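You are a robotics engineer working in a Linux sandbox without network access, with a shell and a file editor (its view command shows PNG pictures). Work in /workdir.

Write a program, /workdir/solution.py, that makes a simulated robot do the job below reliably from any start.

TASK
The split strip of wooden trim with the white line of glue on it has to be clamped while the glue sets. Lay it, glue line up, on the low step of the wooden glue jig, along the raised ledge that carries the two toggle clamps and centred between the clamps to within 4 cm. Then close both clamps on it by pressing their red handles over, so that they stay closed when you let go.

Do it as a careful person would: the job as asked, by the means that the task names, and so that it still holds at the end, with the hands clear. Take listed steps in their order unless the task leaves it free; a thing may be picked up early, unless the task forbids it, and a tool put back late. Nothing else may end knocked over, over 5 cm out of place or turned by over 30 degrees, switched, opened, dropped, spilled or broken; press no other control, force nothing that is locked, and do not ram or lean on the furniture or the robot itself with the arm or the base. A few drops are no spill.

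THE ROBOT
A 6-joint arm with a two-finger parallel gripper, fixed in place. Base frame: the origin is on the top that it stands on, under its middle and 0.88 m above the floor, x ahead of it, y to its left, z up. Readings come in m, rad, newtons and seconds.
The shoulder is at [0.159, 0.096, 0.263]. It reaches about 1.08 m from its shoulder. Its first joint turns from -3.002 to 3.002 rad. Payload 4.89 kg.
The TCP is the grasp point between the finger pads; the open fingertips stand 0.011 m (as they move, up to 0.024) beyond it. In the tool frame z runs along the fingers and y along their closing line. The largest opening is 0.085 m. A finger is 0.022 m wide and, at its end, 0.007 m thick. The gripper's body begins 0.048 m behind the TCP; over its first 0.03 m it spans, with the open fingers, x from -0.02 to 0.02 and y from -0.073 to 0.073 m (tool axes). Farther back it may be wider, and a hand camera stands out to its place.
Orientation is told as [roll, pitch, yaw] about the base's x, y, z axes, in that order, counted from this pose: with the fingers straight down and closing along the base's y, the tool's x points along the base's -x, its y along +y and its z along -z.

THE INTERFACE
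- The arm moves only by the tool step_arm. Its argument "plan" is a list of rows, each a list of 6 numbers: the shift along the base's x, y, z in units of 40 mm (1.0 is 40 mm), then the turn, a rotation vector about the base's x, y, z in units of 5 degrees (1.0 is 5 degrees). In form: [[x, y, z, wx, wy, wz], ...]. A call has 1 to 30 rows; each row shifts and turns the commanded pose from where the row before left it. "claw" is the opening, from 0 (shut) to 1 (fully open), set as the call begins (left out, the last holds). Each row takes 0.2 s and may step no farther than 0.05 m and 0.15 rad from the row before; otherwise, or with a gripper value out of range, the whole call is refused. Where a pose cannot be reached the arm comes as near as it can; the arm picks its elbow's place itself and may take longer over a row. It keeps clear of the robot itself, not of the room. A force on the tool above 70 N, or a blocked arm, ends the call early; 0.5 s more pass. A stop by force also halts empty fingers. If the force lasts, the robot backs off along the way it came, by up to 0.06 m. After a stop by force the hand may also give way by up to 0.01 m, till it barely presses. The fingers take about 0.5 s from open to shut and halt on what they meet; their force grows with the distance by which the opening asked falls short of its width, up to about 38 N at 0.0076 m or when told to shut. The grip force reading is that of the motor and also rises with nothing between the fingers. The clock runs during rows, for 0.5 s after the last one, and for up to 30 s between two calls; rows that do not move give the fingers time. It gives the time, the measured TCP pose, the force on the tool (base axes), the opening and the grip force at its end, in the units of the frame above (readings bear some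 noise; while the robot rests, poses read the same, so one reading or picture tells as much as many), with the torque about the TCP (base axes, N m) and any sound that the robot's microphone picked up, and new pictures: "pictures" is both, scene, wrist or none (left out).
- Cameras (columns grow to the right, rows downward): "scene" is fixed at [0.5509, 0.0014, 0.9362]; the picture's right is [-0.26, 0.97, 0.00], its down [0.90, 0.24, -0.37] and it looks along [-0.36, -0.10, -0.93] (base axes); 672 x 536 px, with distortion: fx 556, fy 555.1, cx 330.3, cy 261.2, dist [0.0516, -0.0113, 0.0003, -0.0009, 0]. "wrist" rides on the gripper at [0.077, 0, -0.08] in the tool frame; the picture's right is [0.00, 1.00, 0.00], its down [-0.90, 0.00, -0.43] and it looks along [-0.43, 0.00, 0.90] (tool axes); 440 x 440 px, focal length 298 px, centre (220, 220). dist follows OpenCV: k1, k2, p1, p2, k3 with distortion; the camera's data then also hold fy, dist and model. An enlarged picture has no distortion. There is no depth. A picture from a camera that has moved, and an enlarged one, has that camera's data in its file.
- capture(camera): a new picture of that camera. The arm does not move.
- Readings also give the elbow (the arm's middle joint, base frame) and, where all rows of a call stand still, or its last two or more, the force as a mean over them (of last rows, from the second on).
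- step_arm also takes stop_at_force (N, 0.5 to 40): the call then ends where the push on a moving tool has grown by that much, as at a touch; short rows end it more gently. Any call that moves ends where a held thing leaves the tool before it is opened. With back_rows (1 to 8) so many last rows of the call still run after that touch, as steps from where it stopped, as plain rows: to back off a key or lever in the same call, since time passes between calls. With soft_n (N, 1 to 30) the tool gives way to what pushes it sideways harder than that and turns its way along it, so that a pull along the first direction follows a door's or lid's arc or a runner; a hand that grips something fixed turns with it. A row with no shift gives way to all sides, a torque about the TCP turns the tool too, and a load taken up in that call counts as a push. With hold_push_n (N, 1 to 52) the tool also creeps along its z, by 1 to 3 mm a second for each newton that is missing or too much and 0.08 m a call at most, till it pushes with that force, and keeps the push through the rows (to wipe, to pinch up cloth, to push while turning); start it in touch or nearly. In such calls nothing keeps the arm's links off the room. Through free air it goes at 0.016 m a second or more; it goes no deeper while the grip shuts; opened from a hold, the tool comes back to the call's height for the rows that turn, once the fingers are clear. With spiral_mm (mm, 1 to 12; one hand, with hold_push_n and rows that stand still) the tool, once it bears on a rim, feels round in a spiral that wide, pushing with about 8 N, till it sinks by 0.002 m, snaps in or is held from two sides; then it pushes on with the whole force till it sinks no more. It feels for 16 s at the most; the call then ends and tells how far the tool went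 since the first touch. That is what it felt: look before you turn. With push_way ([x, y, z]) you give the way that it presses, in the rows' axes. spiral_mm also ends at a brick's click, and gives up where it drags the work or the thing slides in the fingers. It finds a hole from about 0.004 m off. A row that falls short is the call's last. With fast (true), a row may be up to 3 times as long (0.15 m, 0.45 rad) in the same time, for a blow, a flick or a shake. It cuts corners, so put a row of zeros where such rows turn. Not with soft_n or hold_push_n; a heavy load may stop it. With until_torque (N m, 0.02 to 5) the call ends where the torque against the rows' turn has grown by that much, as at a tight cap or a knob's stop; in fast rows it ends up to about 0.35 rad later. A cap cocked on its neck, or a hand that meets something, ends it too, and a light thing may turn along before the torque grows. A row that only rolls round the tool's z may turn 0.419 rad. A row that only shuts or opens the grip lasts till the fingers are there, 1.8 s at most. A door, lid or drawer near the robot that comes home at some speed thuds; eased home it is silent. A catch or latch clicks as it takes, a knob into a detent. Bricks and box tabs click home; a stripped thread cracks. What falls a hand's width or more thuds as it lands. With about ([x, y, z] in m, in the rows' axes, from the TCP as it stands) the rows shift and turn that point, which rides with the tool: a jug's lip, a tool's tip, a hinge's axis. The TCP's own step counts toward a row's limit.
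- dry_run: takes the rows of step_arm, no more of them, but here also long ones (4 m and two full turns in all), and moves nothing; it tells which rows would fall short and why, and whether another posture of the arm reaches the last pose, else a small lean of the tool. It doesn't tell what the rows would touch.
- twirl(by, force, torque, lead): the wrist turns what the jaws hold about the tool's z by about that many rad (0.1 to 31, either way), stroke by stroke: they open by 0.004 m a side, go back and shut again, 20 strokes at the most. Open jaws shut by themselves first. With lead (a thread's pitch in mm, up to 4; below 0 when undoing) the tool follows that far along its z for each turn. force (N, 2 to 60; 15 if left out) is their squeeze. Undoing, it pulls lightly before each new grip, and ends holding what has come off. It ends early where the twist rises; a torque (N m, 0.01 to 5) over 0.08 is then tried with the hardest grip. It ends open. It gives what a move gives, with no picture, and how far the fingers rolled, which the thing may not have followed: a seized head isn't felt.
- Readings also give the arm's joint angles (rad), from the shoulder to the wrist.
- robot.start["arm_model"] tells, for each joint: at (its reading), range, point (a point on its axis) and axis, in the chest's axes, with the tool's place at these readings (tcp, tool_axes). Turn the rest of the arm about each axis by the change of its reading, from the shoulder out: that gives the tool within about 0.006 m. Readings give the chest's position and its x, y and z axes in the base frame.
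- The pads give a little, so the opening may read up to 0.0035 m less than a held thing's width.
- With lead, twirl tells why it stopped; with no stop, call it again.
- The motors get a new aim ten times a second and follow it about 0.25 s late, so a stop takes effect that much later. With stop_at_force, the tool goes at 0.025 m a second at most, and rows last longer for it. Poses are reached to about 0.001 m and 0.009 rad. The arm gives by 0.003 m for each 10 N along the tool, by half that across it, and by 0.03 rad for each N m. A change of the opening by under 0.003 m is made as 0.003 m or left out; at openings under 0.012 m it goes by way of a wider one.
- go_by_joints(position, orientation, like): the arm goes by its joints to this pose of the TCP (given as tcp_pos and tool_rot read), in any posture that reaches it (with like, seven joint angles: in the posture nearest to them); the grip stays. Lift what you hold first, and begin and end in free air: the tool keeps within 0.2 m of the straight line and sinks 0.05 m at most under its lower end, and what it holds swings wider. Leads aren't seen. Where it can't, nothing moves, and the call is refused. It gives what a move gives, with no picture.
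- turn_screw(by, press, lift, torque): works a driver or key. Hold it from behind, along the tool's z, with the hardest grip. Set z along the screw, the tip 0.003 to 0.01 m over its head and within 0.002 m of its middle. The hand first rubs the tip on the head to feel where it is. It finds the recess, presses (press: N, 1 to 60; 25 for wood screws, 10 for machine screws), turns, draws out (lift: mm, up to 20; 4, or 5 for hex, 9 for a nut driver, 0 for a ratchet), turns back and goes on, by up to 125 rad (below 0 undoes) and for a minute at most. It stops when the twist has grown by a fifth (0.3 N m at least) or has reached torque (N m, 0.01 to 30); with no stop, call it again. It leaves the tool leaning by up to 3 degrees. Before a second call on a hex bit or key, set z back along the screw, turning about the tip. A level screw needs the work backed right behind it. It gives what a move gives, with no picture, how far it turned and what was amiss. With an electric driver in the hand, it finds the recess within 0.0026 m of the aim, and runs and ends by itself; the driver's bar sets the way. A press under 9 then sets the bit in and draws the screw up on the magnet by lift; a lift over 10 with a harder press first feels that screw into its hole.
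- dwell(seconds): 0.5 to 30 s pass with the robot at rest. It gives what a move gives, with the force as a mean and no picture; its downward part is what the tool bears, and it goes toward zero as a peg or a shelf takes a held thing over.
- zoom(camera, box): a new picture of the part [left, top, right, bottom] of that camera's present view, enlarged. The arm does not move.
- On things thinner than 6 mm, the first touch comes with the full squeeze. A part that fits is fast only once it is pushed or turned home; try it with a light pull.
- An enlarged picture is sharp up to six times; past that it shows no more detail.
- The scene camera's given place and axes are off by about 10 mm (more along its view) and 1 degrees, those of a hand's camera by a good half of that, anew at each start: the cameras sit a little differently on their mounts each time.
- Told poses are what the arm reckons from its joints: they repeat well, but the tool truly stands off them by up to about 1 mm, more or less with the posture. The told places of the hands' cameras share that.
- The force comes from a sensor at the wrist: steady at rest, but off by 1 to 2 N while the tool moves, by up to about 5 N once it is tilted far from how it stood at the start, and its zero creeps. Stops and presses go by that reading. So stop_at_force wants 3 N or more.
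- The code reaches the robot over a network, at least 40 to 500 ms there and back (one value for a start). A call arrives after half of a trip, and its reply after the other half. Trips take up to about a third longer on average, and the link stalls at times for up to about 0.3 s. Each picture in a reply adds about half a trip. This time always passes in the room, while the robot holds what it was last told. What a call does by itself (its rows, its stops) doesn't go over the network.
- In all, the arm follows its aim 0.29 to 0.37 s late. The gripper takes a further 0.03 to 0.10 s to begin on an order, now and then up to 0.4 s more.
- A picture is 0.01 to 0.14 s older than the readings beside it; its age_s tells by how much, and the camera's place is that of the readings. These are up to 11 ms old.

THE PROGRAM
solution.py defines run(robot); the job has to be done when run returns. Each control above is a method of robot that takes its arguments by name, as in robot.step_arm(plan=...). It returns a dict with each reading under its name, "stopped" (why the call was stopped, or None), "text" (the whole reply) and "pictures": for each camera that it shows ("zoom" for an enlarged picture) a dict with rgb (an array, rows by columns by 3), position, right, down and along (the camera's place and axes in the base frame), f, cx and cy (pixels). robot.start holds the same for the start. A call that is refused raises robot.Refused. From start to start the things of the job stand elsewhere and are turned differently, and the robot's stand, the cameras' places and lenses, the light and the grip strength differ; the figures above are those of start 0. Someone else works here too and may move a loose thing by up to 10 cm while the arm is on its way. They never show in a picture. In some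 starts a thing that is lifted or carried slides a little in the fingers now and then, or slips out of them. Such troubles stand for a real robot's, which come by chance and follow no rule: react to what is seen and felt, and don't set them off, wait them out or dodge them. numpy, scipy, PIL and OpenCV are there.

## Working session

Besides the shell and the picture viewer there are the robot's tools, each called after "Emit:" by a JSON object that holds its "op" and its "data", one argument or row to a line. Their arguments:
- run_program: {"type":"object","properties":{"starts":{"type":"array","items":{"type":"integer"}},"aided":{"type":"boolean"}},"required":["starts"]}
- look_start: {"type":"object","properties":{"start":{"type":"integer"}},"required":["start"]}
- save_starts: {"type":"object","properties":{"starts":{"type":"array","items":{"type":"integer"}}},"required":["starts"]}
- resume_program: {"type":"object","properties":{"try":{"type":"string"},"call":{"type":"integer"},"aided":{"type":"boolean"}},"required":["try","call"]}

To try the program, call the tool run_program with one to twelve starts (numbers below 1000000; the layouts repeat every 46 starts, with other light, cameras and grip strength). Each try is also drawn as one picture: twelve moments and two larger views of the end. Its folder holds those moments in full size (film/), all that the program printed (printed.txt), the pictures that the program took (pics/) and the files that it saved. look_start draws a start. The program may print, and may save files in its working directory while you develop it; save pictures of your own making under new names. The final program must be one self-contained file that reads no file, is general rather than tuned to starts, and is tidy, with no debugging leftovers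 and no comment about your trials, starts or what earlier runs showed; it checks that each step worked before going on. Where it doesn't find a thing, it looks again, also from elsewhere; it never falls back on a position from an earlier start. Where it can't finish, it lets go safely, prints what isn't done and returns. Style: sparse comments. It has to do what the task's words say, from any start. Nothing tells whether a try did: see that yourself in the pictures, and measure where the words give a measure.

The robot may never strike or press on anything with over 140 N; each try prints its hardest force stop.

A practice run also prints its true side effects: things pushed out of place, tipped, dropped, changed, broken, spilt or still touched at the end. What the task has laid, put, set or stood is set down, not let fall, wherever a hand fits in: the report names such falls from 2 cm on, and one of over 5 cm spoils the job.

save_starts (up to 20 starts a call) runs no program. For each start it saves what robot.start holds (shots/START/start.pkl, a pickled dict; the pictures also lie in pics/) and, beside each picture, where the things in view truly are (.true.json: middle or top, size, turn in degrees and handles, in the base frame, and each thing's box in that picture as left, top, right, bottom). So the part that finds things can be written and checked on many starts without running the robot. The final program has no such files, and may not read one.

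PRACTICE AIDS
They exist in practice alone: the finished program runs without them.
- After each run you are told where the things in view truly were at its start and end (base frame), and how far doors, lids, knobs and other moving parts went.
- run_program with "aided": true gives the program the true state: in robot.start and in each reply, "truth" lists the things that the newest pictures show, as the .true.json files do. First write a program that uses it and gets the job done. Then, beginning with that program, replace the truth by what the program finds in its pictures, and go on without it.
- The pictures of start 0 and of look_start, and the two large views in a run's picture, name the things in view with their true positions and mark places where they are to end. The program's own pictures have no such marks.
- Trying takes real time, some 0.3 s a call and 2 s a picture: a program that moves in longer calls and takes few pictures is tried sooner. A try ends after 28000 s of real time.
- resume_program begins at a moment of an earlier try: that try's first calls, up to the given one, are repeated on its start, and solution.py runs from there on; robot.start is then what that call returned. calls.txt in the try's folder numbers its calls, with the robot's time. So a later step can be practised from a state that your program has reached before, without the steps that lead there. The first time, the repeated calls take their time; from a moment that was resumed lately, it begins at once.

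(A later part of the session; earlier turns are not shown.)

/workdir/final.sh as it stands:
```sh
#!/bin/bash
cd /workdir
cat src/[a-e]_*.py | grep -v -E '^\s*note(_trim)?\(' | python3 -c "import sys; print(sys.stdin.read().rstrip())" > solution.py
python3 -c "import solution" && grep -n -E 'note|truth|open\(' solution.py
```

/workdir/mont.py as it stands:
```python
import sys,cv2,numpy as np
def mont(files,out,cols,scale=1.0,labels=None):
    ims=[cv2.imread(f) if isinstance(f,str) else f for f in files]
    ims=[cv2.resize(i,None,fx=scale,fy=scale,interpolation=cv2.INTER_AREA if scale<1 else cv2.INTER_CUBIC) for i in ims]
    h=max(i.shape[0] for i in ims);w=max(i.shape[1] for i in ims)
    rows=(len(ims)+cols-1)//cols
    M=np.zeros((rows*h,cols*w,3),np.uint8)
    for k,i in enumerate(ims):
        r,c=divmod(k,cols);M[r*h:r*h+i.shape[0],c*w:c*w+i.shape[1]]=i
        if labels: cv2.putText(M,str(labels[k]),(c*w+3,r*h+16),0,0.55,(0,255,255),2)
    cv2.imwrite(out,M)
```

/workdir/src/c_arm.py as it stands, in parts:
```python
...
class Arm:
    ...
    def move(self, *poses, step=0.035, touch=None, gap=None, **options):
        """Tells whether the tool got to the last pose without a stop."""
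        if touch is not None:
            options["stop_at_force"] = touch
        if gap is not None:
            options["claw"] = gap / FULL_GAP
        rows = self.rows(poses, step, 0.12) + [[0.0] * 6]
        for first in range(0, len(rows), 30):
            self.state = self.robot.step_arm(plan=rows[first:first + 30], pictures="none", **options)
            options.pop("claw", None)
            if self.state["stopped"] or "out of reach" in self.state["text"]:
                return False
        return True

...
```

Emit:
{"op": "run_program", "data": {
  "starts": [50,55,59,60,61,63,64,65,67,68,69,70]
}}

```text
start 50: the program ran to its end; ended at 112 s after 75 calls; force stops 0; side effects: none; picture: runs/024_start50/film.png
truly, at the start (base frame, m): split pine trim middle [0.322, 0.105, 0.011], turned 164.0 degrees; glue jig bed top [0.43, -0.065, 0.018], turned -180.0 degrees; left toggle clamp middle [0.52, -0.187, 0.143], turned to -80.0 degrees (shut -80.0, open 0.0); right toggle clamp middle [0.34, -0.187, 0.143], turned to -80.0 degrees (shut -80.0, open 0.0); left toggle clamp rubber pad middle [0.52, -0.096, 0.128], slid to -0.0 (shut 0.0, open 0.007); right toggle clamp rubber pad middle [0.34, -0.096, 0.128], slid to -0.0 (shut 0.0, open 0.007); left toggle clamp arm middle [0.52, -0.129, 0.107], turned to -69.4 degrees (shut -75.0, open 4.0); right toggle clamp arm middle [0.34, -0.129, 0.107], turned to -69.4 degrees (shut -75.0, open 4.0)
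truly, at the end (base frame, m): split pine trim middle [0.417, -0.076, 0.029], turned 180.0 degrees; glue jig bed top [0.43, -0.065, 0.018], turned -180.0 degrees; left toggle clamp middle [0.52, -0.076, 0.121], turned to 0.0 degrees (shut -80.0, open 0.0); right toggle clamp middle [0.34, -0.076, 0.121], turned to 0.0 degrees (shut -80.0, open 0.0); left toggle clamp arm middle [0.52, -0.101, 0.066], turned to -0.0 degrees (shut -75.0, open 4.0); left toggle clamp rubber pad middle [0.52, -0.07, 0.045], slid to 0.0026 (shut 0.0, open 0.007); right toggle clamp arm middle [0.34, -0.101, 0.066], turned to -0.0 degrees (shut -75.0, open 4.0); right toggle clamp rubber pad middle [0.34, -0.07, 0.045], slid to 0.0026 (shut 0.0, open 0.007); sanding block middle [0.615, 0.098, 0.015], turned 90.0 degrees; brass hinges drawer middle [0.377, -0.022, -0.133], slid to 0.0 (shut 0.0, open 0.38)
truly, parts that move: left toggle clamp turns from -80 (shut) to 0 (open) degrees: -80 at the start, -80 to 0 on the way, 0 at the end; right toggle clamp turns from -80 (shut) to 0 (open) degrees: -80 at the start, -80 to 0 on the way, 0 at the end; left toggle clamp rubber pad slides from 0 (shut) to 7 (open) mm: -0 at the start, -0 to 2.6 on the way, 2.6 at the end; right toggle clamp rubber pad slides from 0 (shut) to 7 (open) mm: -0 at the start, -0 to 2.6 on the way, 2.6 at the end; left toggle clamp arm turns from -75 (shut) to 4 (open) degrees: -69.4 at the start, -69.4 to -0 on the way, -0 at the end; right toggle clamp arm turns from -75 (shut) to 4 (open) degrees: -69.4 at the start, -69.4 to -0 on the way, -0 at the end; brass hinges drawer slides from 0 (shut) to 380 (open) mm: 0 at the start, 0 to 0 on the way, 0 at the end; barrel bolts drawer slides from 0 (shut) to 380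 (open) mm: 0 at the start, 0 to 0 on the way, 0 at the end
The trim lies along the ledge and both clamps are closed.

start 55: the program ran to its end; ended at 137 s after 95 calls; force stops 0; side effects: none; picture: runs/024_start55/film.png
truly, at the start (base frame, m): split pine trim middle [0.431, 0.045, 0.011], turned 0.0 degrees; glue jig bed top [0.43, -0.115, 0.018], turned -180.0 degrees; left toggle clamp middle [0.52, -0.237, 0.143], turned to -80.0 degrees (shut -80.0, open 0.0); right toggle clamp middle [0.34, -0.237, 0.143], turned to -80.0 degrees (shut -80.0, open 0.0); right toggle clamp rubber pad middle [0.34, -0.146, 0.128], slid to -0.0 (shut 0.0, open 0.007); right toggle clamp arm middle [0.34, -0.179, 0.107], turned to -69.4 degrees (shut -75.0, open 4.0); left toggle clamp rubber pad middle [0.52, -0.146, 0.128], slid to -0.0 (shut 0.0, open 0.007); left toggle clamp arm middle [0.52, -0.179, 0.107], turned to -69.4 degrees (shut -75.0, open 4.0)
truly, at the end (base frame, m): split pine trim middle [0.437, -0.124, 0.029], turned 0.0 degrees; glue jig bed top [0.43, -0.115, 0.018], turned -180.0 degrees; left toggle clamp middle [0.52, -0.126, 0.121], turned to 0.0 degrees (shut -80.0, open 0.0); right toggle clamp middle [0.34, -0.126, 0.121], turned to 0.0 degrees (shut -80.0, open 0.0); left toggle clamp arm middle [0.52, -0.151, 0.066], turned to -0.0 degrees (shut -75.0, open 4.0); left toggle clamp rubber pad middle [0.52, -0.12, 0.045], slid to 0.0026 (shut 0.0, open 0.007); right toggle clamp arm middle [0.34, -0.151, 0.066], turned to -0.0 degrees (shut -75.0, open 4.0); right toggle clamp rubber pad middle [0.34, -0.12, 0.045], slid to 0.0026 (shut 0.0, open 0.007); sanding block middle [0.647, 0.02, 0.015],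 turned 90.0 degrees; brass hinges drawer middle [0.377, -0.072, -0.133], slid to 0.0 (shut 0.0, open 0.38)
truly, parts that move: left toggle clamp turns from -80 (shut) to 0 (open) degrees: -80 at the start, -80 to 0 on the way, 0 at the end; right toggle clamp turns from -80 (shut) to 0 (open) degrees: -80 at the start, -80 to 0 on the way, 0 at the end; right toggle clamp rubber pad slides from 0 (shut) to 7 (open) mm: -0 at the start, -0 to 2.6 on the way, 2.6 at the end; right toggle clamp arm turns from -75 (shut) to 4 (open) degrees: -69.4 at the start, -69.4 to -0 on the way, -0 at the end; left toggle clamp rubber pad slides from 0 (shut) to 7 (open) mm: -0 at the start, -0 to 2.6 on the way, 2.6 at the end; left toggle clamp arm turns from -75 (shut) to 4 (open) degrees: -69.4 at the start, -69.4 to -0 on the way, -0 at the end; brass hinges drawer slides from 0 (shut) to 380 (open) mm: 0 at the start, 0 to 0 on the way, 0 at the end; barrel bolts drawer slides from 0 (shut) to 380 (open) mm: 0 at the start, 0 to 0 on the way, 0 at the end
The trim lies along the ledge and both clamps are closed.

start 59: the program ran to its end; ended at 112 s after 75 calls; force stops 0; side effects: none; picture: runs/024_start59/film.png
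truly, at the start (base frame, m): split pine trim middle [0.382, 0.08, 0.011], turned 160.0 degrees; glue jig bed top [0.43, -0.065, 0.018], turned -180.0 degrees; left toggle clamp middle [0.52, -0.187, 0.143], turned to -80.0 degrees (shut -80.0, open 0.0); right toggle clamp middle [0.34, -0.187, 0.143], turned to -80.0 degrees (shut -80.0, open 0.0); left toggle clamp rubber pad middle [0.52, -0.096, 0.128], slid to -0.0 (shut 0.0, open 0.007); left toggle clamp arm middle [0.52, -0.129, 0.107], turned to -69.4 degrees (shut -75.0, open 4.0); right toggle clamp rubber pad middle [0.34, -0.096, 0.128], slid to -0.0 (shut 0.0, open 0.007); sanding block middle [0.615, 0.046, 0.015], turned 90.0 degrees; right toggle clamp arm middle [0.34, -0.129, 0.107], turned to -69.4 degrees (shut -75.0, open 4.0)
truly, at the end (base frame, m): split pine trim middle [0.418, -0.074, 0.029], turned -180.0 degrees; glue jig bed top [0.43, -0.065, 0.018], turned -180.0 degrees; left toggle clamp middle [0.52, -0.076, 0.121], turned to 0.0 degrees (shut -80.0, open 0.0); right toggle clamp middle [0.34, -0.076, 0.121], turned to 0.0 degrees (shut -80.0, open 0.0); left toggle clamp arm middle [0.52, -0.101, 0.066], turned to -0.0 degrees (shut -75.0, open 4.0); left toggle clamp rubber pad middle [0.52, -0.07, 0.045], slid to 0.0026 (shut 0.0, open 0.007); right toggle clamp arm middle [0.34, -0.101, 0.066], turned to -0.0 degrees (shut -75.0, open 4.0); right toggle clamp rubber pad middle [0.34, -0.07, 0.045], slid to 0.0026 (shut 0.0, open 0.007); sanding block middle [0.615, 0.046, 0.015], turned 90.0 degrees; brass hinges drawer middle [0.377, -0.022, -0.133], slid to 0.0 (shut 0.0, open 0.38)
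truly, parts that move: left toggle clamp turns from -80 (shut) to 0 (open) degrees: -80 at the start, -80 to 0 on the way, 0 at the end; right toggle clamp turns from -80 (shut) to 0 (open) degrees: -80 at the start, -80 to 0 on the way, 0 at the end; left toggle clamp rubber pad slides from 0 (shut) to 7 (open) mm: -0 at the start, -0 to 2.6 on the way, 2.6 at the end; left toggle clamp arm turns from -75 (shut) to 4 (open) degrees: -69.4 at the start, -69.4 to -0 on the way, -0 at the end; right toggle clamp rubber pad slides from 0 (shut) to 7 (open) mm: -0 at the start, -0 to 2.6 on the way, 2.6 at the end; right toggle clamp arm turns from -75 (shut) to 4 (open) degrees: -69.4 at the start, -69.4 to -0 on the way, -0 at the end; brass hinges drawer slides from 0 (shut) to 380 (open) mm: 0 at the start, 0 to 0 on the way, 0 at the end; barrel bolts drawer slides from 0 (shut) to 380 (open) mm: 0 at the start, 0 to 0 on the way, 0 at the end
The trim lies along the ledge and both clamps are closed.

start 60: the program ran to its end; ended at 122 s after 78 calls; force stops 0; side effects: none; picture: runs/024_start60/film.png
truly, at the start (base frame, m): split pine trim middle [0.36, 0.075, 0.011], turned 180.0 degrees; glue jig bed top [0.38, -0.115, 0.018], turned -180.0 degrees; left toggle clamp middle [0.47, -0.237, 0.143], turned to -80.0 degrees (shut -80.0, open 0.0); right toggle clamp middle [0.29, -0.237, 0.143], turned to -80.0 degrees (shut -80.0, open 0.0); left toggle clamp rubber pad middle [0.47, -0.146, 0.128], slid to -0.0 (shut 0.0, open 0.007); left toggle clamp arm middle [0.47, -0.179, 0.107], turned to -69.4 degrees (shut -75.0, open 4.0); right toggle clamp rubber pad middle [0.29, -0.146, 0.128], slid to -0.0 (shut 0.0, open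 0.007); right toggle clamp arm middle [0.29, -0.179, 0.107], turned to -69.4 degrees (shut -75.0, open 4.0)
truly, at the end (base frame, m): split pine trim middle [0.368, -0.125, 0.029], turned 180.0 degrees; glue jig bed top [0.38, -0.115, 0.018], turned -180.0 degrees; left toggle clamp middle [0.47, -0.126, 0.121], turned to 0.0 degrees (shut -80.0, open 0.0); right toggle clamp middle [0.29, -0.126, 0.121], turned to 0.0 degrees (shut -80.0, open 0.0); left toggle clamp arm middle [0.47, -0.151, 0.066], turned to -0.0 degrees (shut -75.0, open 4.0); left toggle clamp rubber pad middle [0.47, -0.12, 0.045], slid to 0.0026 (shut 0.0, open 0.007); right toggle clamp arm middle [0.29, -0.151, 0.066], turned to -0.0 degrees (shut -75.0, open 4.0); right toggle clamp rubber pad middle [0.29, -0.12, 0.045], slid to 0.0026 (shut 0.0, open 0.007); sanding block middle [0.565, 0.04, 0.015], turned 90.0 degrees; brass hinges drawer middle [0.327, -0.072, -0.133], slid to 0.0 (shut 0.0, open 0.38)
truly, parts that move: left toggle clamp turns from -80 (shut) to 0 (open) degrees: -80 at the start, -80 to 0 on the way, 0 at the end; right toggle clamp turns from -80 (shut) to 0 (open) degrees: -80 at the start, -80 to 0 on the way, 0 at the end; left toggle clamp rubber pad slides from 0 (shut) to 7 (open) mm: -0 at the start, -0 to 2.6 on the way, 2.6 at the end; left toggle clamp arm turns from -75 (shut) to 4 (open) degrees: -69.4 at the start, -69.4 to -0 on the way, -0 at the end; right toggle clamp rubber pad slides from 0 (shut) to 7 (open) mm: -0 at the start, -0 to 2.6 on the way, 2.6 at the end; right toggle clamp arm turns from -75 (shut) to 4 (open) degrees: -69.4 at the start, -69.4 to -0 on the way, -0 at the end; brass hinges drawer slides from 0 (shut) to 380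 (open) mm: 0 at the start, 0 to 0 on the way, 0 at the end; barrel bolts drawer slides from 0 (shut) to 380 (open) mm: 0 at the start, 0 to 0 on the way, 0 at the end
The trim lies along the ledge and both clamps are closed.

start 61: the program ran to its end; ended at 143 s after 113 calls; force stops 0; side effects: none; picture: runs/024_start61/film.png
truly, at the start (base frame, m): split pine trim middle [0.366, 0.093, 0.011], turned -166.0 degrees; glue jig bed top [0.43, -0.065, 0.018], turned -180.0 degrees; left toggle clamp middle [0.52, -0.187, 0.143], turned to -80.0 degrees (shut -80.0, open 0.0); right toggle clamp middle [0.34, -0.187, 0.143], turned to -80.0 degrees (shut -80.0, open 0.0); left toggle clamp arm middle [0.52, -0.129, 0.107], turned to -69.4 degrees (shut -75.0, open 4.0); right toggle clamp arm middle [0.34, -0.129, 0.107], turned to -69.4 degrees (shut -75.0, open 4.0); left toggle clamp rubber pad middle [0.52, -0.097, 0.128], slid to -0.0 (shut 0.0, open 0.007); right toggle clamp rubber pad middle [0.34, -0.097, 0.128], slid to -0.0 (shut 0.0, open 0.007)
truly, at the end (base frame, m): split pine trim middle [0.418, -0.076, 0.029], turned 180.0 degrees; glue jig bed top [0.43, -0.065, 0.018], turned -180.0 degrees; left toggle clamp middle [0.52, -0.076, 0.121], turned to 0.0 degrees (shut -80.0, open 0.0); right toggle clamp middle [0.34, -0.076, 0.121], turned to 0.0 degrees (shut -80.0, open 0.0); left toggle clamp arm middle [0.52, -0.101, 0.066], turned to -0.0 degrees (shut -75.0, open 4.0); left toggle clamp rubber pad middle [0.52, -0.07, 0.045], slid to 0.0026 (shut 0.0, open 0.007); right toggle clamp arm middle [0.34, -0.101, 0.066], turned to -0.0 degrees (shut -75.0, open 4.0); right toggle clamp rubber pad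 middle [0.34, -0.07, 0.045], slid to 0.0026 (shut 0.0, open 0.007); sanding block middle [0.615, 0.092, 0.015], turned 90.0 degrees; brass hinges drawer middle [0.377, -0.022, -0.133], slid to 0.0 (shut 0.0, open 0.38)
truly, parts that move: left toggle clamp turns from -80 (shut) to 0 (open) degrees: -80 at the start, -80 to 0 on the way, 0 at the end; right toggle clamp turns from -80 (shut) to 0 (open) degrees: -80 at the start, -80 to 0 on the way, 0 at the end; left toggle clamp arm turns from -75 (shut) to 4 (open) degrees: -69.4 at the start, -69.4 to -0 on the way, -0 at the end; right toggle clamp arm turns from -75 (shut) to 4 (open) degrees: -69.4 at the start, -69.4 to -0 on the way, -0 at the end; left toggle clamp rubber pad slides from 0 (shut) to 7 (open) mm: -0 at the start, -0 to 2.6 on the way, 2.6 at the end; right toggle clamp rubber pad slides from 0 (shut) to 7 (open) mm: -0 at the start, -0 to 2.6 on the way, 2.6 at the end; brass hinges drawer slides from 0 (shut) to 380 (open) mm: 0 at the start, 0 to 0 on the way, 0 at the end
The trim lies along the ledge and both clamps are closed.

start 63: the program ran to its end; ended at 121 s after 75 calls; force stops 0; side effects: none; picture: runs/024_start63/film.png
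truly, at the start (base frame, m): split pine trim middle [0.328, 0.109, 0.011], turned 171.0 degrees; glue jig bed top [0.43, -0.065, 0.018], turned -180.0 degrees; left toggle clamp middle [0.52, -0.187, 0.143], turned to -80.0 degrees (shut -80.0, open 0.0); right toggle clamp middle [0.34, -0.187, 0.143], turned to -80.0 degrees (shut -80.0, open 0.0); left toggle clamp arm middle [0.52, -0.129, 0.107], turned to -69.4 degrees (shut -75.0, open 4.0); left toggle clamp rubber pad middle [0.52, -0.097, 0.128], slid to -0.0 (shut 0.0, open 0.007); right toggle clamp arm middle [0.34, -0.129, 0.107], turned to -69.4 degrees (shut -75.0, open 4.0); right toggle clamp rubber pad middle [0.34, -0.097, 0.128], slid to -0.0 (shut 0.0, open 0.007)
truly, at the end (base frame, m): split pine trim middle [0.418, -0.076, 0.029], turned -180.0 degrees; glue jig bed top [0.43, -0.065, 0.018], turned -180.0 degrees; left toggle clamp middle [0.52, -0.076, 0.121], turned to 0.0 degrees (shut -80.0, open 0.0); right toggle clamp middle [0.34, -0.076, 0.121], turned to 0.0 degrees (shut -80.0, open 0.0); left toggle clamp arm middle [0.52, -0.101, 0.066], turned to -0.0 degrees (shut -75.0, open 4.0); left toggle clamp rubber pad middle [0.52, -0.07, 0.045], slid to 0.0026 (shut 0.0, open 0.007); right toggle clamp arm middle [0.34, -0.101, 0.066], turned to -0.0 degrees (shut -75.0, open 4.0); right toggle clamp rubber pad middle [0.34, -0.07, 0.045], slid to 0.0026 (shut 0.0, open 0.007); sanding block middle [0.605, 0.07, 0.015], turned 90.0 degrees; brass hinges drawer middle [0.377, -0.022, -0.133], slid to 0.0 (shut 0.0, open 0.38)
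truly, parts that move: left toggle clamp turns from -80 (shut) to 0 (open) degrees: -80 at the start, -80 to 0 on the way, 0 at the end; right toggle clamp turns from -80 (shut) to 0 (open) degrees: -80 at the start, -80 to 0 on the way, 0 at the end; left toggle clamp arm turns from -75 (shut) to 4 (open) degrees: -69.4 at the start, -69.4 to -0 on the way, -0 at the end; left toggle clamp rubber pad slides from 0 (shut) to 7 (open) mm: -0 at the start, -0 to 2.6 on the way, 2.6 at the end; right toggle clamp arm turns from -75 (shut) to 4 (open) degrees: -69.4 at the start, -69.4 to -0 on the way, -0 at the end; right toggle clamp rubber pad slides from 0 (shut) to 7 (open) mm: -0 at the start, -0 to 2.6 on the way, 2.6 at the end; brass hinges drawer slides from 0 (shut) to 380 (open) mm: 0 at the start, 0 to 0 on the way, 0 at the end
The trim lies along the ledge and both clamps are closed.

start 64: the program ran to its end; ended at 109 s after 78 calls; force stops 0; side effects: none; picture: runs/024_start64/film.png
truly, at the start (base frame, m): split pine trim middle [0.414, -0.017, 0.011], turned 6.0 degrees; glue jig bed top [0.43, -0.115, 0.018], turned -180.0 degrees; left toggle clamp middle [0.52, -0.237, 0.143], turned to -80.0 degrees (shut -80.0, open 0.0); right toggle clamp middle [0.34, -0.237, 0.143], turned to -80.0 degrees (shut -80.0, open 0.0); right toggle clamp rubber pad middle [0.34, -0.146, 0.128], slid to -0.0 (shut 0.0, open 0.007); right toggle clamp arm middle [0.34, -0.179, 0.107], turned to -69.4 degrees (shut -75.0, open 4.0); left toggle clamp rubber pad middle [0.52, -0.146, 0.128], slid to -0.0 (shut 0.0, open 0.007); left toggle clamp arm middle [0.52, -0.179, 0.107], turned to -69.4 degrees (shut -75.0, open 4.0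)
truly, at the end (base frame, m): split pine trim middle [0.438, -0.124, 0.029], turned 0.0 degrees; glue jig bed top [0.43, -0.115, 0.018], turned -180.0 degrees; left toggle clamp middle [0.52, -0.126, 0.121], turned to 0.0 degrees (shut -80.0, open 0.0); right toggle clamp middle [0.34, -0.126, 0.121], turned to 0.0 degrees (shut -80.0, open 0.0); left toggle clamp arm middle [0.52, -0.151, 0.066], turned to -0.0 degrees (shut -75.0, open 4.0); left toggle clamp rubber pad middle [0.52, -0.12, 0.045], slid to 0.0026 (shut 0.0, open 0.007); right toggle clamp arm middle [0.34, -0.151, 0.066], turned to -0.0 degrees (shut -75.0, open 4.0); right toggle clamp rubber pad middle [0.34, -0.12, 0.045], slid to 0.0026 (shut 0.0, open 0.007); sanding block middle [0.646, 0.02, 0.015], turned 90.0 degrees
truly, parts that move: left toggle clamp turns from -80 (shut) to 0 (open) degrees: -80 at the start, -80 to 0 on the way, 0 at the end; right toggle clamp turns from -80 (shut) to 0 (open) degrees: -80 at the start, -80 to 0 on the way, 0 at the end; right toggle clamp rubber pad slides from 0 (shut) to 7 (open) mm: -0 at the start, -0 to 2.6 on the way, 2.6 at the end; right toggle clamp arm turns from -75 (shut) to 4 (open) degrees: -69.4 at the start, -69.4 to -0 on the way, -0 at the end; left toggle clamp rubber pad slides from 0 (shut) to 7 (open) mm: -0 at the start, -0 to 2.6 on the way, 2.6 at the end; left toggle clamp arm turns from -75 (shut) to 4 (open) degrees: -69.4 at the start, -69.4 to -0 on the way, -0 at the end; brass hinges drawer slides from 0 (shut) to 380 (open) mm: 0 at the start, 0 to 0 on the way, 0 at the end
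The trim lies along the ledge and both clamps are closed.

start 65: the program ran to its end; ended at 165 s after 95 calls; force stops 0; side effects: none; picture: runs/024_start65/film.png
truly, at the start (base frame, m): split pine trim middle [0.33, 0.124, 0.011], turned 176.0 degrees; glue jig bed top [0.43, -0.065, 0.018], turned -180.0 degrees; left toggle clamp middle [0.52, -0.187, 0.143], turned to -80.0 degrees (shut -80.0, open 0.0); right toggle clamp middle [0.34, -0.187, 0.143], turned to -80.0 degrees (shut -80.0, open 0.0); right toggle clamp arm middle [0.34, -0.129, 0.107], turned to -69.4 degrees (shut -75.0, open 4.0); right toggle clamp rubber pad middle [0.34, -0.096, 0.128], slid to -0.0 (shut 0.0, open 0.007); left toggle clamp arm middle [0.52, -0.129, 0.107], turned to -69.4 degrees (shut -75.0, open 4.0); left toggle clamp rubber pad middle [0.52, -0.096, 0.128], slid to -0.0 (shut 0.0, open 0.007)
truly, at the end (base frame, m): split pine trim middle [0.416, -0.074, 0.029], turned 180.0 degrees; glue jig bed top [0.43, -0.065, 0.018], turned -180.0 degrees; left toggle clamp middle [0.52, -0.076, 0.121], turned to 0.0 degrees (shut -80.0, open 0.0); right toggle clamp middle [0.34, -0.076, 0.121], turned to 0.0 degrees (shut -80.0, open 0.0); left toggle clamp arm middle [0.52, -0.101, 0.066], turned to -0.0 degrees (shut -75.0, open 4.0); left toggle clamp rubber pad middle [0.52, -0.07, 0.045], slid to 0.0026 (shut 0.0, open 0.007); right toggle clamp arm middle [0.34, -0.101, 0.066], turned to -0.0 degrees (shut -75.0, open 4.0); right toggle clamp rubber pad middle [0.34, -0.07, 0.045], slid to 0.0026 (shut 0.0, open 0.007); sanding block middle [0.615, 0.094, 0.015], turned 90.0 degrees; brass hinges drawer middle [0.377,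 -0.022, -0.133], slid to 0.0 (shut 0.0, open 0.38)
truly, parts that move: left toggle clamp turns from -80 (shut) to 0 (open) degrees: -80 at the start, -80 to 0 on the way, 0 at the end; right toggle clamp turns from -80 (shut) to 0 (open) degrees: -80 at the start, -80 to 0 on the way, 0 at the end; right toggle clamp arm turns from -75 (shut) to 4 (open) degrees: -69.4 at the start, -69.4 to -0 on the way, -0 at the end; right toggle clamp rubber pad slides from 0 (shut) to 7 (open) mm: -0 at the start, -0 to 2.6 on the way, 2.6 at the end; left toggle clamp arm turns from -75 (shut) to 4 (open) degrees: -69.4 at the start, -69.4 to -0 on the way, -0 at the end; left toggle clamp rubber pad slides from 0 (shut) to 7 (open) mm: -0 at the start, -0 to 2.6 on the way, 2.6 at the end; brass hinges drawer slides from 0 (shut) to 380 (open) mm: 0 at the start, 0 to 0 on the way, 0 at the end; barrel bolts drawer slides from 0 (shut) to 380 (open) mm: 0 at the start, 0 to 0 on the way, 0 at the end
The trim lies along the ledge and both clamps are closed.

start 67: the program ran to its end; ended at 147 s after 110 calls; force stops 0; side effects: none; picture: runs/024_start67/film.png
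truly, at the start (base frame, m): split pine trim middle [0.359, 0.039, 0.011], turned -168.0 degrees; glue jig bed top [0.43, -0.065, 0.018], turned -180.0 degrees; left toggle clamp middle [0.52, -0.187, 0.143], turned to -80.0 degrees (shut -80.0, open 0.0); right toggle clamp middle [0.34, -0.187, 0.143], turned to -80.0 degrees (shut -80.0, open 0.0); left toggle clamp rubber pad middle [0.52, -0.096, 0.128], slid to -0.0 (shut 0.0, open 0.007); left toggle clamp arm middle [0.52, -0.129, 0.107], turned to -69.4 degrees (shut -75.0, open 4.0); right toggle clamp rubber pad middle [0.34, -0.096, 0.128], slid to -0.0 (shut 0.0, open 0.007); right toggle clamp arm middle [0.34, -0.129, 0.107], turned to -69.4 degrees (shut -75.0, open 4.0); sanding block middle [0.64, 0.07, 0.015], turned 90.0 degrees
truly, at the end (base frame, m): split pine trim middle [0.419, -0.075, 0.029], turned -180.0 degrees; glue jig bed top [0.43, -0.065, 0.018], turned -180.0 degrees; left toggle clamp middle [0.52, -0.076, 0.121], turned to 0.0 degrees (shut -80.0, open 0.0); right toggle clamp middle [0.34, -0.076, 0.121], turned to 0.0 degrees (shut -80.0, open 0.0); left toggle clamp arm middle [0.52, -0.101, 0.066], turned to -0.0 degrees (shut -75.0, open 4.0); left toggle clamp rubber pad middle [0.52, -0.07, 0.045], slid to 0.0026 (shut 0.0, open 0.007); right toggle clamp arm middle [0.34, -0.101, 0.066], turned to -0.0 degrees (shut -75.0, open 4.0); right toggle clamp rubber pad middle [0.34, -0.07, 0.045], slid to 0.0026 (shut 0.0, open 0.007); sanding block middle [0.64, 0.07, 0.015], turned 90.0 degrees; brass hinges drawer middle [0.377, -0.022, -0.133], slid to 0.0 (shut 0.0, open 0.38)
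truly, parts that move: left toggle clamp turns from -80 (shut) to 0 (open) degrees: -80 at the start, -80 to 0 on the way, 0 at the end; right toggle clamp turns from -80 (shut) to 0 (open) degrees: -80 at the start, -80 to 0 on the way, 0 at the end; left toggle clamp rubber pad slides from 0 (shut) to 7 (open) mm: -0 at the start, -0 to 2.6 on the way, 2.6 at the end; left toggle clamp arm turns from -75 (shut) to 4 (open) degrees: -69.4 at the start, -69.4 to -0 on the way, -0 at the end; right toggle clamp rubber pad slides from 0 (shut) to 7 (open) mm: -0 at the start, -0 to 2.6 on the way, 2.6 at the end; right toggle clamp arm turns from -75 (shut) to 4 (open) degrees: -69.4 at the start, -69.4 to -0 on the way, -0 at the end; brass hinges drawer slides from 0 (shut) to 380 (open) mm: 0 at the start, 0 to 0 on the way, 0 at the end
The trim lies along the ledge and both clamps are closed.

start 68: the program ran to its end; ended at 167 s after 110 calls; force stops 0; side effects: none; picture: runs/024_start68/film.png
truly, at the start (base frame, m): split pine trim middle [0.422, 0.08, 0.011], turned 5.0 degrees; glue jig bed top [0.43, -0.065, 0.018], turned -180.0 degrees; left toggle clamp middle [0.52, -0.187, 0.143], turned to -80.0 degrees (shut -80.0, open 0.0); right toggle clamp middle [0.34, -0.187, 0.143], turned to -80.0 degrees (shut -80.0, open 0.0); right toggle clamp rubber pad middle [0.34, -0.097, 0.128], slid to -0.0 (shut 0.0, open 0.007); left toggle clamp rubber pad middle [0.52, -0.097, 0.128], slid to -0.0 (shut 0.0, open 0.007)
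truly, at the end (base frame, m): split pine trim middle [0.437, -0.076, 0.029], turned 0.0 degrees; glue jig bed top [0.43, -0.065, 0.018], turned -180.0 degrees; left toggle clamp middle [0.52, -0.076, 0.121], turned to 0.0 degrees (shut -80.0, open 0.0); right toggle clamp middle [0.34, -0.076, 0.121], turned to 0.0 degrees (shut -80.0, open 0.0); left toggle clamp arm middle [0.52, -0.101, 0.066], turned to -0.0 degrees (shut -75.0, open 4.0); left toggle clamp rubber pad middle [0.52, -0.07, 0.045], slid to 0.0026 (shut 0.0, open 0.007); right toggle clamp arm middle [0.34, -0.101, 0.066], turned to -0.0 degrees (shut -75.0, open 4.0); right toggle clamp rubber pad middle [0.34, -0.07, 0.045], slid to 0.0026 (shut 0.0, open 0.007); sanding block middle [0.63, 0.07, 0.015], turned 90.0 degrees; brass hinges drawer middle [0.377, -0.022, -0.133], slid to 0.0 (shut 0.0, open 0.38)
truly, parts that move: left toggle clamp turns from -80 (shut) to 0 (open) degrees: -80 at the start, -80 to 0 on the way, 0 at the end; right toggle clamp turns from -80 (shut) to 0 (open) degrees: -80 at the start, -80 to 0 on the way, 0 at the end; right toggle clamp rubber pad slides from 0 (shut) to 7 (open) mm: -0 at the start, -0 to 2.6 on the way, 2.6 at the end; left toggle clamp rubber pad slides from 0 (shut) to 7 (open) mm: -0 at the start, -0 to 2.6 on the way, 2.6 at the end; right toggle clamp arm turns from -75 (shut) to 4 (open) degrees: -69.4 at the start, -69.4 to -0 on the way, -0 at the end; left toggle clamp arm turns from -75 (shut) to 4 (open) degrees: -69.4 at the start, -69.4 to -0 on the way, -0 at the end; brass hinges drawer slides from 0 (shut) to 380 (open) mm: 0 at the start, 0 to 0 on the way, 0 at the end; barrel bolts drawer slides from 0 (shut) to 380 (open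) mm: 0 at the start, 0 to 0 on the way, 0 at the end
The trim lies along the ledge and both clamps are closed.

start 69: the program ran to its end; ended at 108 s after 75 calls; force stops 0; side effects: none; picture: runs/024_start69/film.png
truly, at the start (base frame, m): split pine trim middle [0.325, 0.056, 0.011], turned -164.0 degrees; glue jig bed top [0.43, -0.065, 0.018], turned -180.0 degrees; left toggle clamp middle [0.52, -0.187, 0.143], turned to -80.0 degrees (shut -80.0, open 0.0); right toggle clamp middle [0.34, -0.187, 0.143], turned to -80.0 degrees (shut -80.0, open 0.0); right toggle clamp rubber pad middle [0.34, -0.096, 0.128], slid to -0.0 (shut 0.0, open 0.007); right toggle clamp arm middle [0.34, -0.129, 0.107], turned to -69.4 degrees (shut -75.0, open 4.0); left toggle clamp rubber pad middle [0.52, -0.096, 0.128], slid to -0.0 (shut 0.0, open 0.007); left toggle clamp arm middle [0.52, -0.129, 0.107], turned to -69.4 degrees (shut -75.0, open 4.0)
truly, at the end (base frame, m): split pine trim middle [0.418, -0.075, 0.029], turned -180.0 degrees; glue jig bed top [0.43, -0.065, 0.018], turned -180.0 degrees; left toggle clamp middle [0.52, -0.076, 0.121], turned to 0.0 degrees (shut -80.0, open 0.0); right toggle clamp middle [0.34, -0.076, 0.121], turned to 0.0 degrees (shut -80.0, open 0.0); left toggle clamp arm middle [0.52, -0.101, 0.066], turned to -0.0 degrees (shut -75.0, open 4.0); left toggle clamp rubber pad middle [0.52, -0.07, 0.045], slid to 0.0026 (shut 0.0, open 0.007); right toggle clamp arm middle [0.34, -0.101, 0.066], turned to -0.0 degrees (shut -75.0, open 4.0); right toggle clamp rubber pad middle [0.34, -0.07, 0.045], slid to 0.0026 (shut 0.0, open 0.007); sanding block middle [0.648, 0.07, 0.015],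 turned 90.0 degrees; brass hinges drawer middle [0.377, -0.022, -0.133], slid to 0.0 (shut 0.0, open 0.38)
truly, parts that move: left toggle clamp turns from -80 (shut) to 0 (open) degrees: -80 at the start, -80 to 0 on the way, 0 at the end; right toggle clamp turns from -80 (shut) to 0 (open) degrees: -80 at the start, -80 to 0 on the way, 0 at the end; right toggle clamp rubber pad slides from 0 (shut) to 7 (open) mm: -0 at the start, -0 to 2.6 on the way, 2.6 at the end; right toggle clamp arm turns from -75 (shut) to 4 (open) degrees: -69.4 at the start, -69.4 to -0 on the way, -0 at the end; left toggle clamp rubber pad slides from 0 (shut) to 7 (open) mm: -0 at the start, -0 to 2.6 on the way, 2.6 at the end; left toggle clamp arm turns from -75 (shut) to 4 (open) degrees: -69.4 at the start, -69.4 to -0 on the way, -0 at the end; brass hinges drawer slides from 0 (shut) to 380 (open) mm: 0 at the start, 0 to 0 on the way, 0 at the end; barrel bolts drawer slides from 0 (shut) to 380 (open) mm: 0 at the start, 0 to 0 on the way, 0 at the end
The trim lies along the ledge and both clamps are closed.

start 70: the program ran to its end; ended at 122 s after 75 calls; force stops 0; side effects: none; picture: runs/024_start70/film.png
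truly, at the start (base frame, m): split pine trim middle [0.303, 0.133, 0.011], turned 180.0 degrees; glue jig bed top [0.43, -0.065, 0.018], turned -180.0 degrees; left toggle clamp middle [0.52, -0.187, 0.143], turned to -80.0 degrees (shut -80.0, open 0.0); right toggle clamp middle [0.34, -0.187, 0.143], turned to -80.0 degrees (shut -80.0, open 0.0); left toggle clamp rubber pad middle [0.52, -0.096, 0.128], slid to -0.0 (shut 0.0, open 0.007); sanding block middle [0.615, 0.046, 0.015], turned 90.0 degrees; left toggle clamp arm middle [0.52, -0.129, 0.107], turned to -69.4 degrees (shut -75.0, open 4.0)
truly, at the end (base frame, m): split pine trim middle [0.416, -0.074, 0.029], turned -180.0 degrees; glue jig bed top [0.43, -0.065, 0.018], turned -180.0 degrees; left toggle clamp middle [0.52, -0.076, 0.121], turned to 0.0 degrees (shut -80.0, open 0.0); right toggle clamp middle [0.34, -0.076, 0.121], turned to 0.0 degrees (shut -80.0, open 0.0); left toggle clamp arm middle [0.52, -0.101, 0.066], turned to -0.0 degrees (shut -75.0, open 4.0); left toggle clamp rubber pad middle [0.52, -0.07, 0.045], slid to 0.0026 (shut 0.0, open 0.007); right toggle clamp arm middle [0.34, -0.101, 0.066], turned to -0.0 degrees (shut -75.0, open 4.0); right toggle clamp rubber pad middle [0.34, -0.07, 0.045], slid to 0.0026 (shut 0.0, open 0.007); sanding block middle [0.615, 0.046, 0.015], turned 90.0 degrees
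truly, parts that move: left toggle clamp turns from -80 (shut) to 0 (open) degrees: -80 at the start, -80 to 0 on the way, 0 at the end; right toggle clamp turns from -80 (shut) to 0 (open) degrees: -80 at the start, -80 to 0 on the way, 0 at the end; left toggle clamp rubber pad slides from 0 (shut) to 7 (open) mm: -0 at the start, -0 to 2.6 on the way, 2.6 at the end; left toggle clamp arm turns from -75 (shut) to 4 (open) degrees: -69.4 at the start, -69.4 to -0 on the way, -0 at the end; right toggle clamp rubber pad slides from 0 (shut) to 7 (open) mm: -0 at the start, -0 to 2.6 on the way, 2.6 at the end; right toggle clamp arm turns from -75 (shut) to 4 (open) degrees: -69.4 at the start, -69.4 to -0 on the way, -0 at the end; brass hinges drawer slides from 0 (shut) to 380 (open) mm: 0 at the start, 0 to 0 on the way, 0 at the end
The trim lies along the ledge and both clamps are closed.
```

```bash
cd /workdir && cat > ends.py <<'E'
import sys,glob
from mont import mont
ds=sorted(glob.glob(f'runs/{sys.argv[1]}_start*'),key=lambda d:int(d.split('start')[1]))
mont([sorted(glob.glob(d+'/pics/*wrist.png'))[-1] for d in ds],'pics/ends.png',4,0.72,[d.split('start')[1] for d in ds])
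E
python3 ends.py 024; ls runs/024_start61/film | tail -4
```

```text
08_101s.png
09_114s.png
10_130s.png
11_143s.png
```

View /workdir/pics/ends.png

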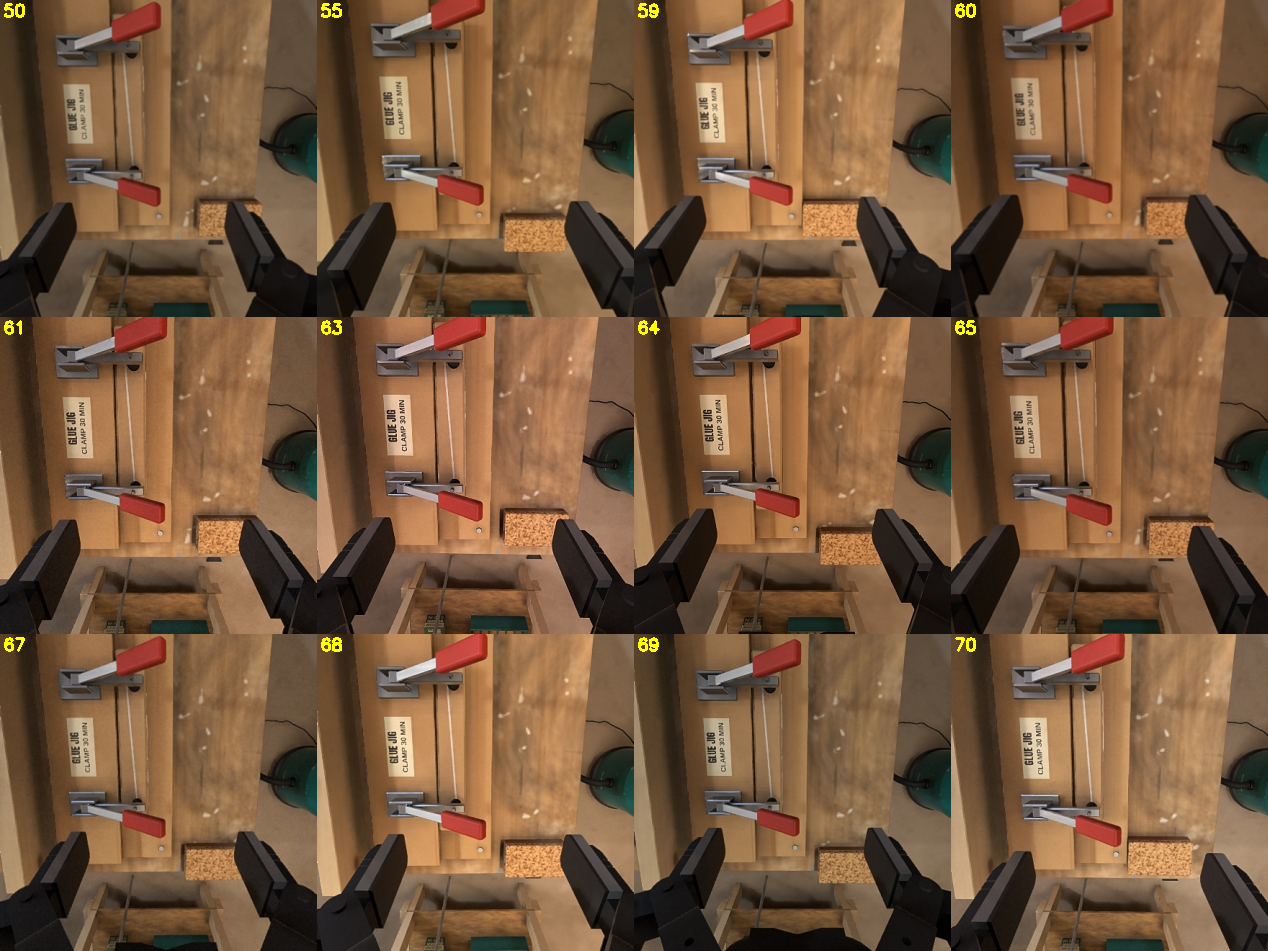

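```bash
cd /workdir && python3 - <<'E'
p='src/c_arm.py';s=open(p).read()
old='''            options.pop("claw", None)
'''
new='''            options.pop("claw", None)
            if "left the tool" in (self.state["stopped"] or ""):
                print("The trim slipped out of the fingers.")
'''
assert old in s;s=s.replace(old,new)
open(p,'w').write(s)
E
./final.sh; md5sum solution.py
```

```text
98f3c4af02b0f9e3a989383d69d4cbd7  solution.py
```

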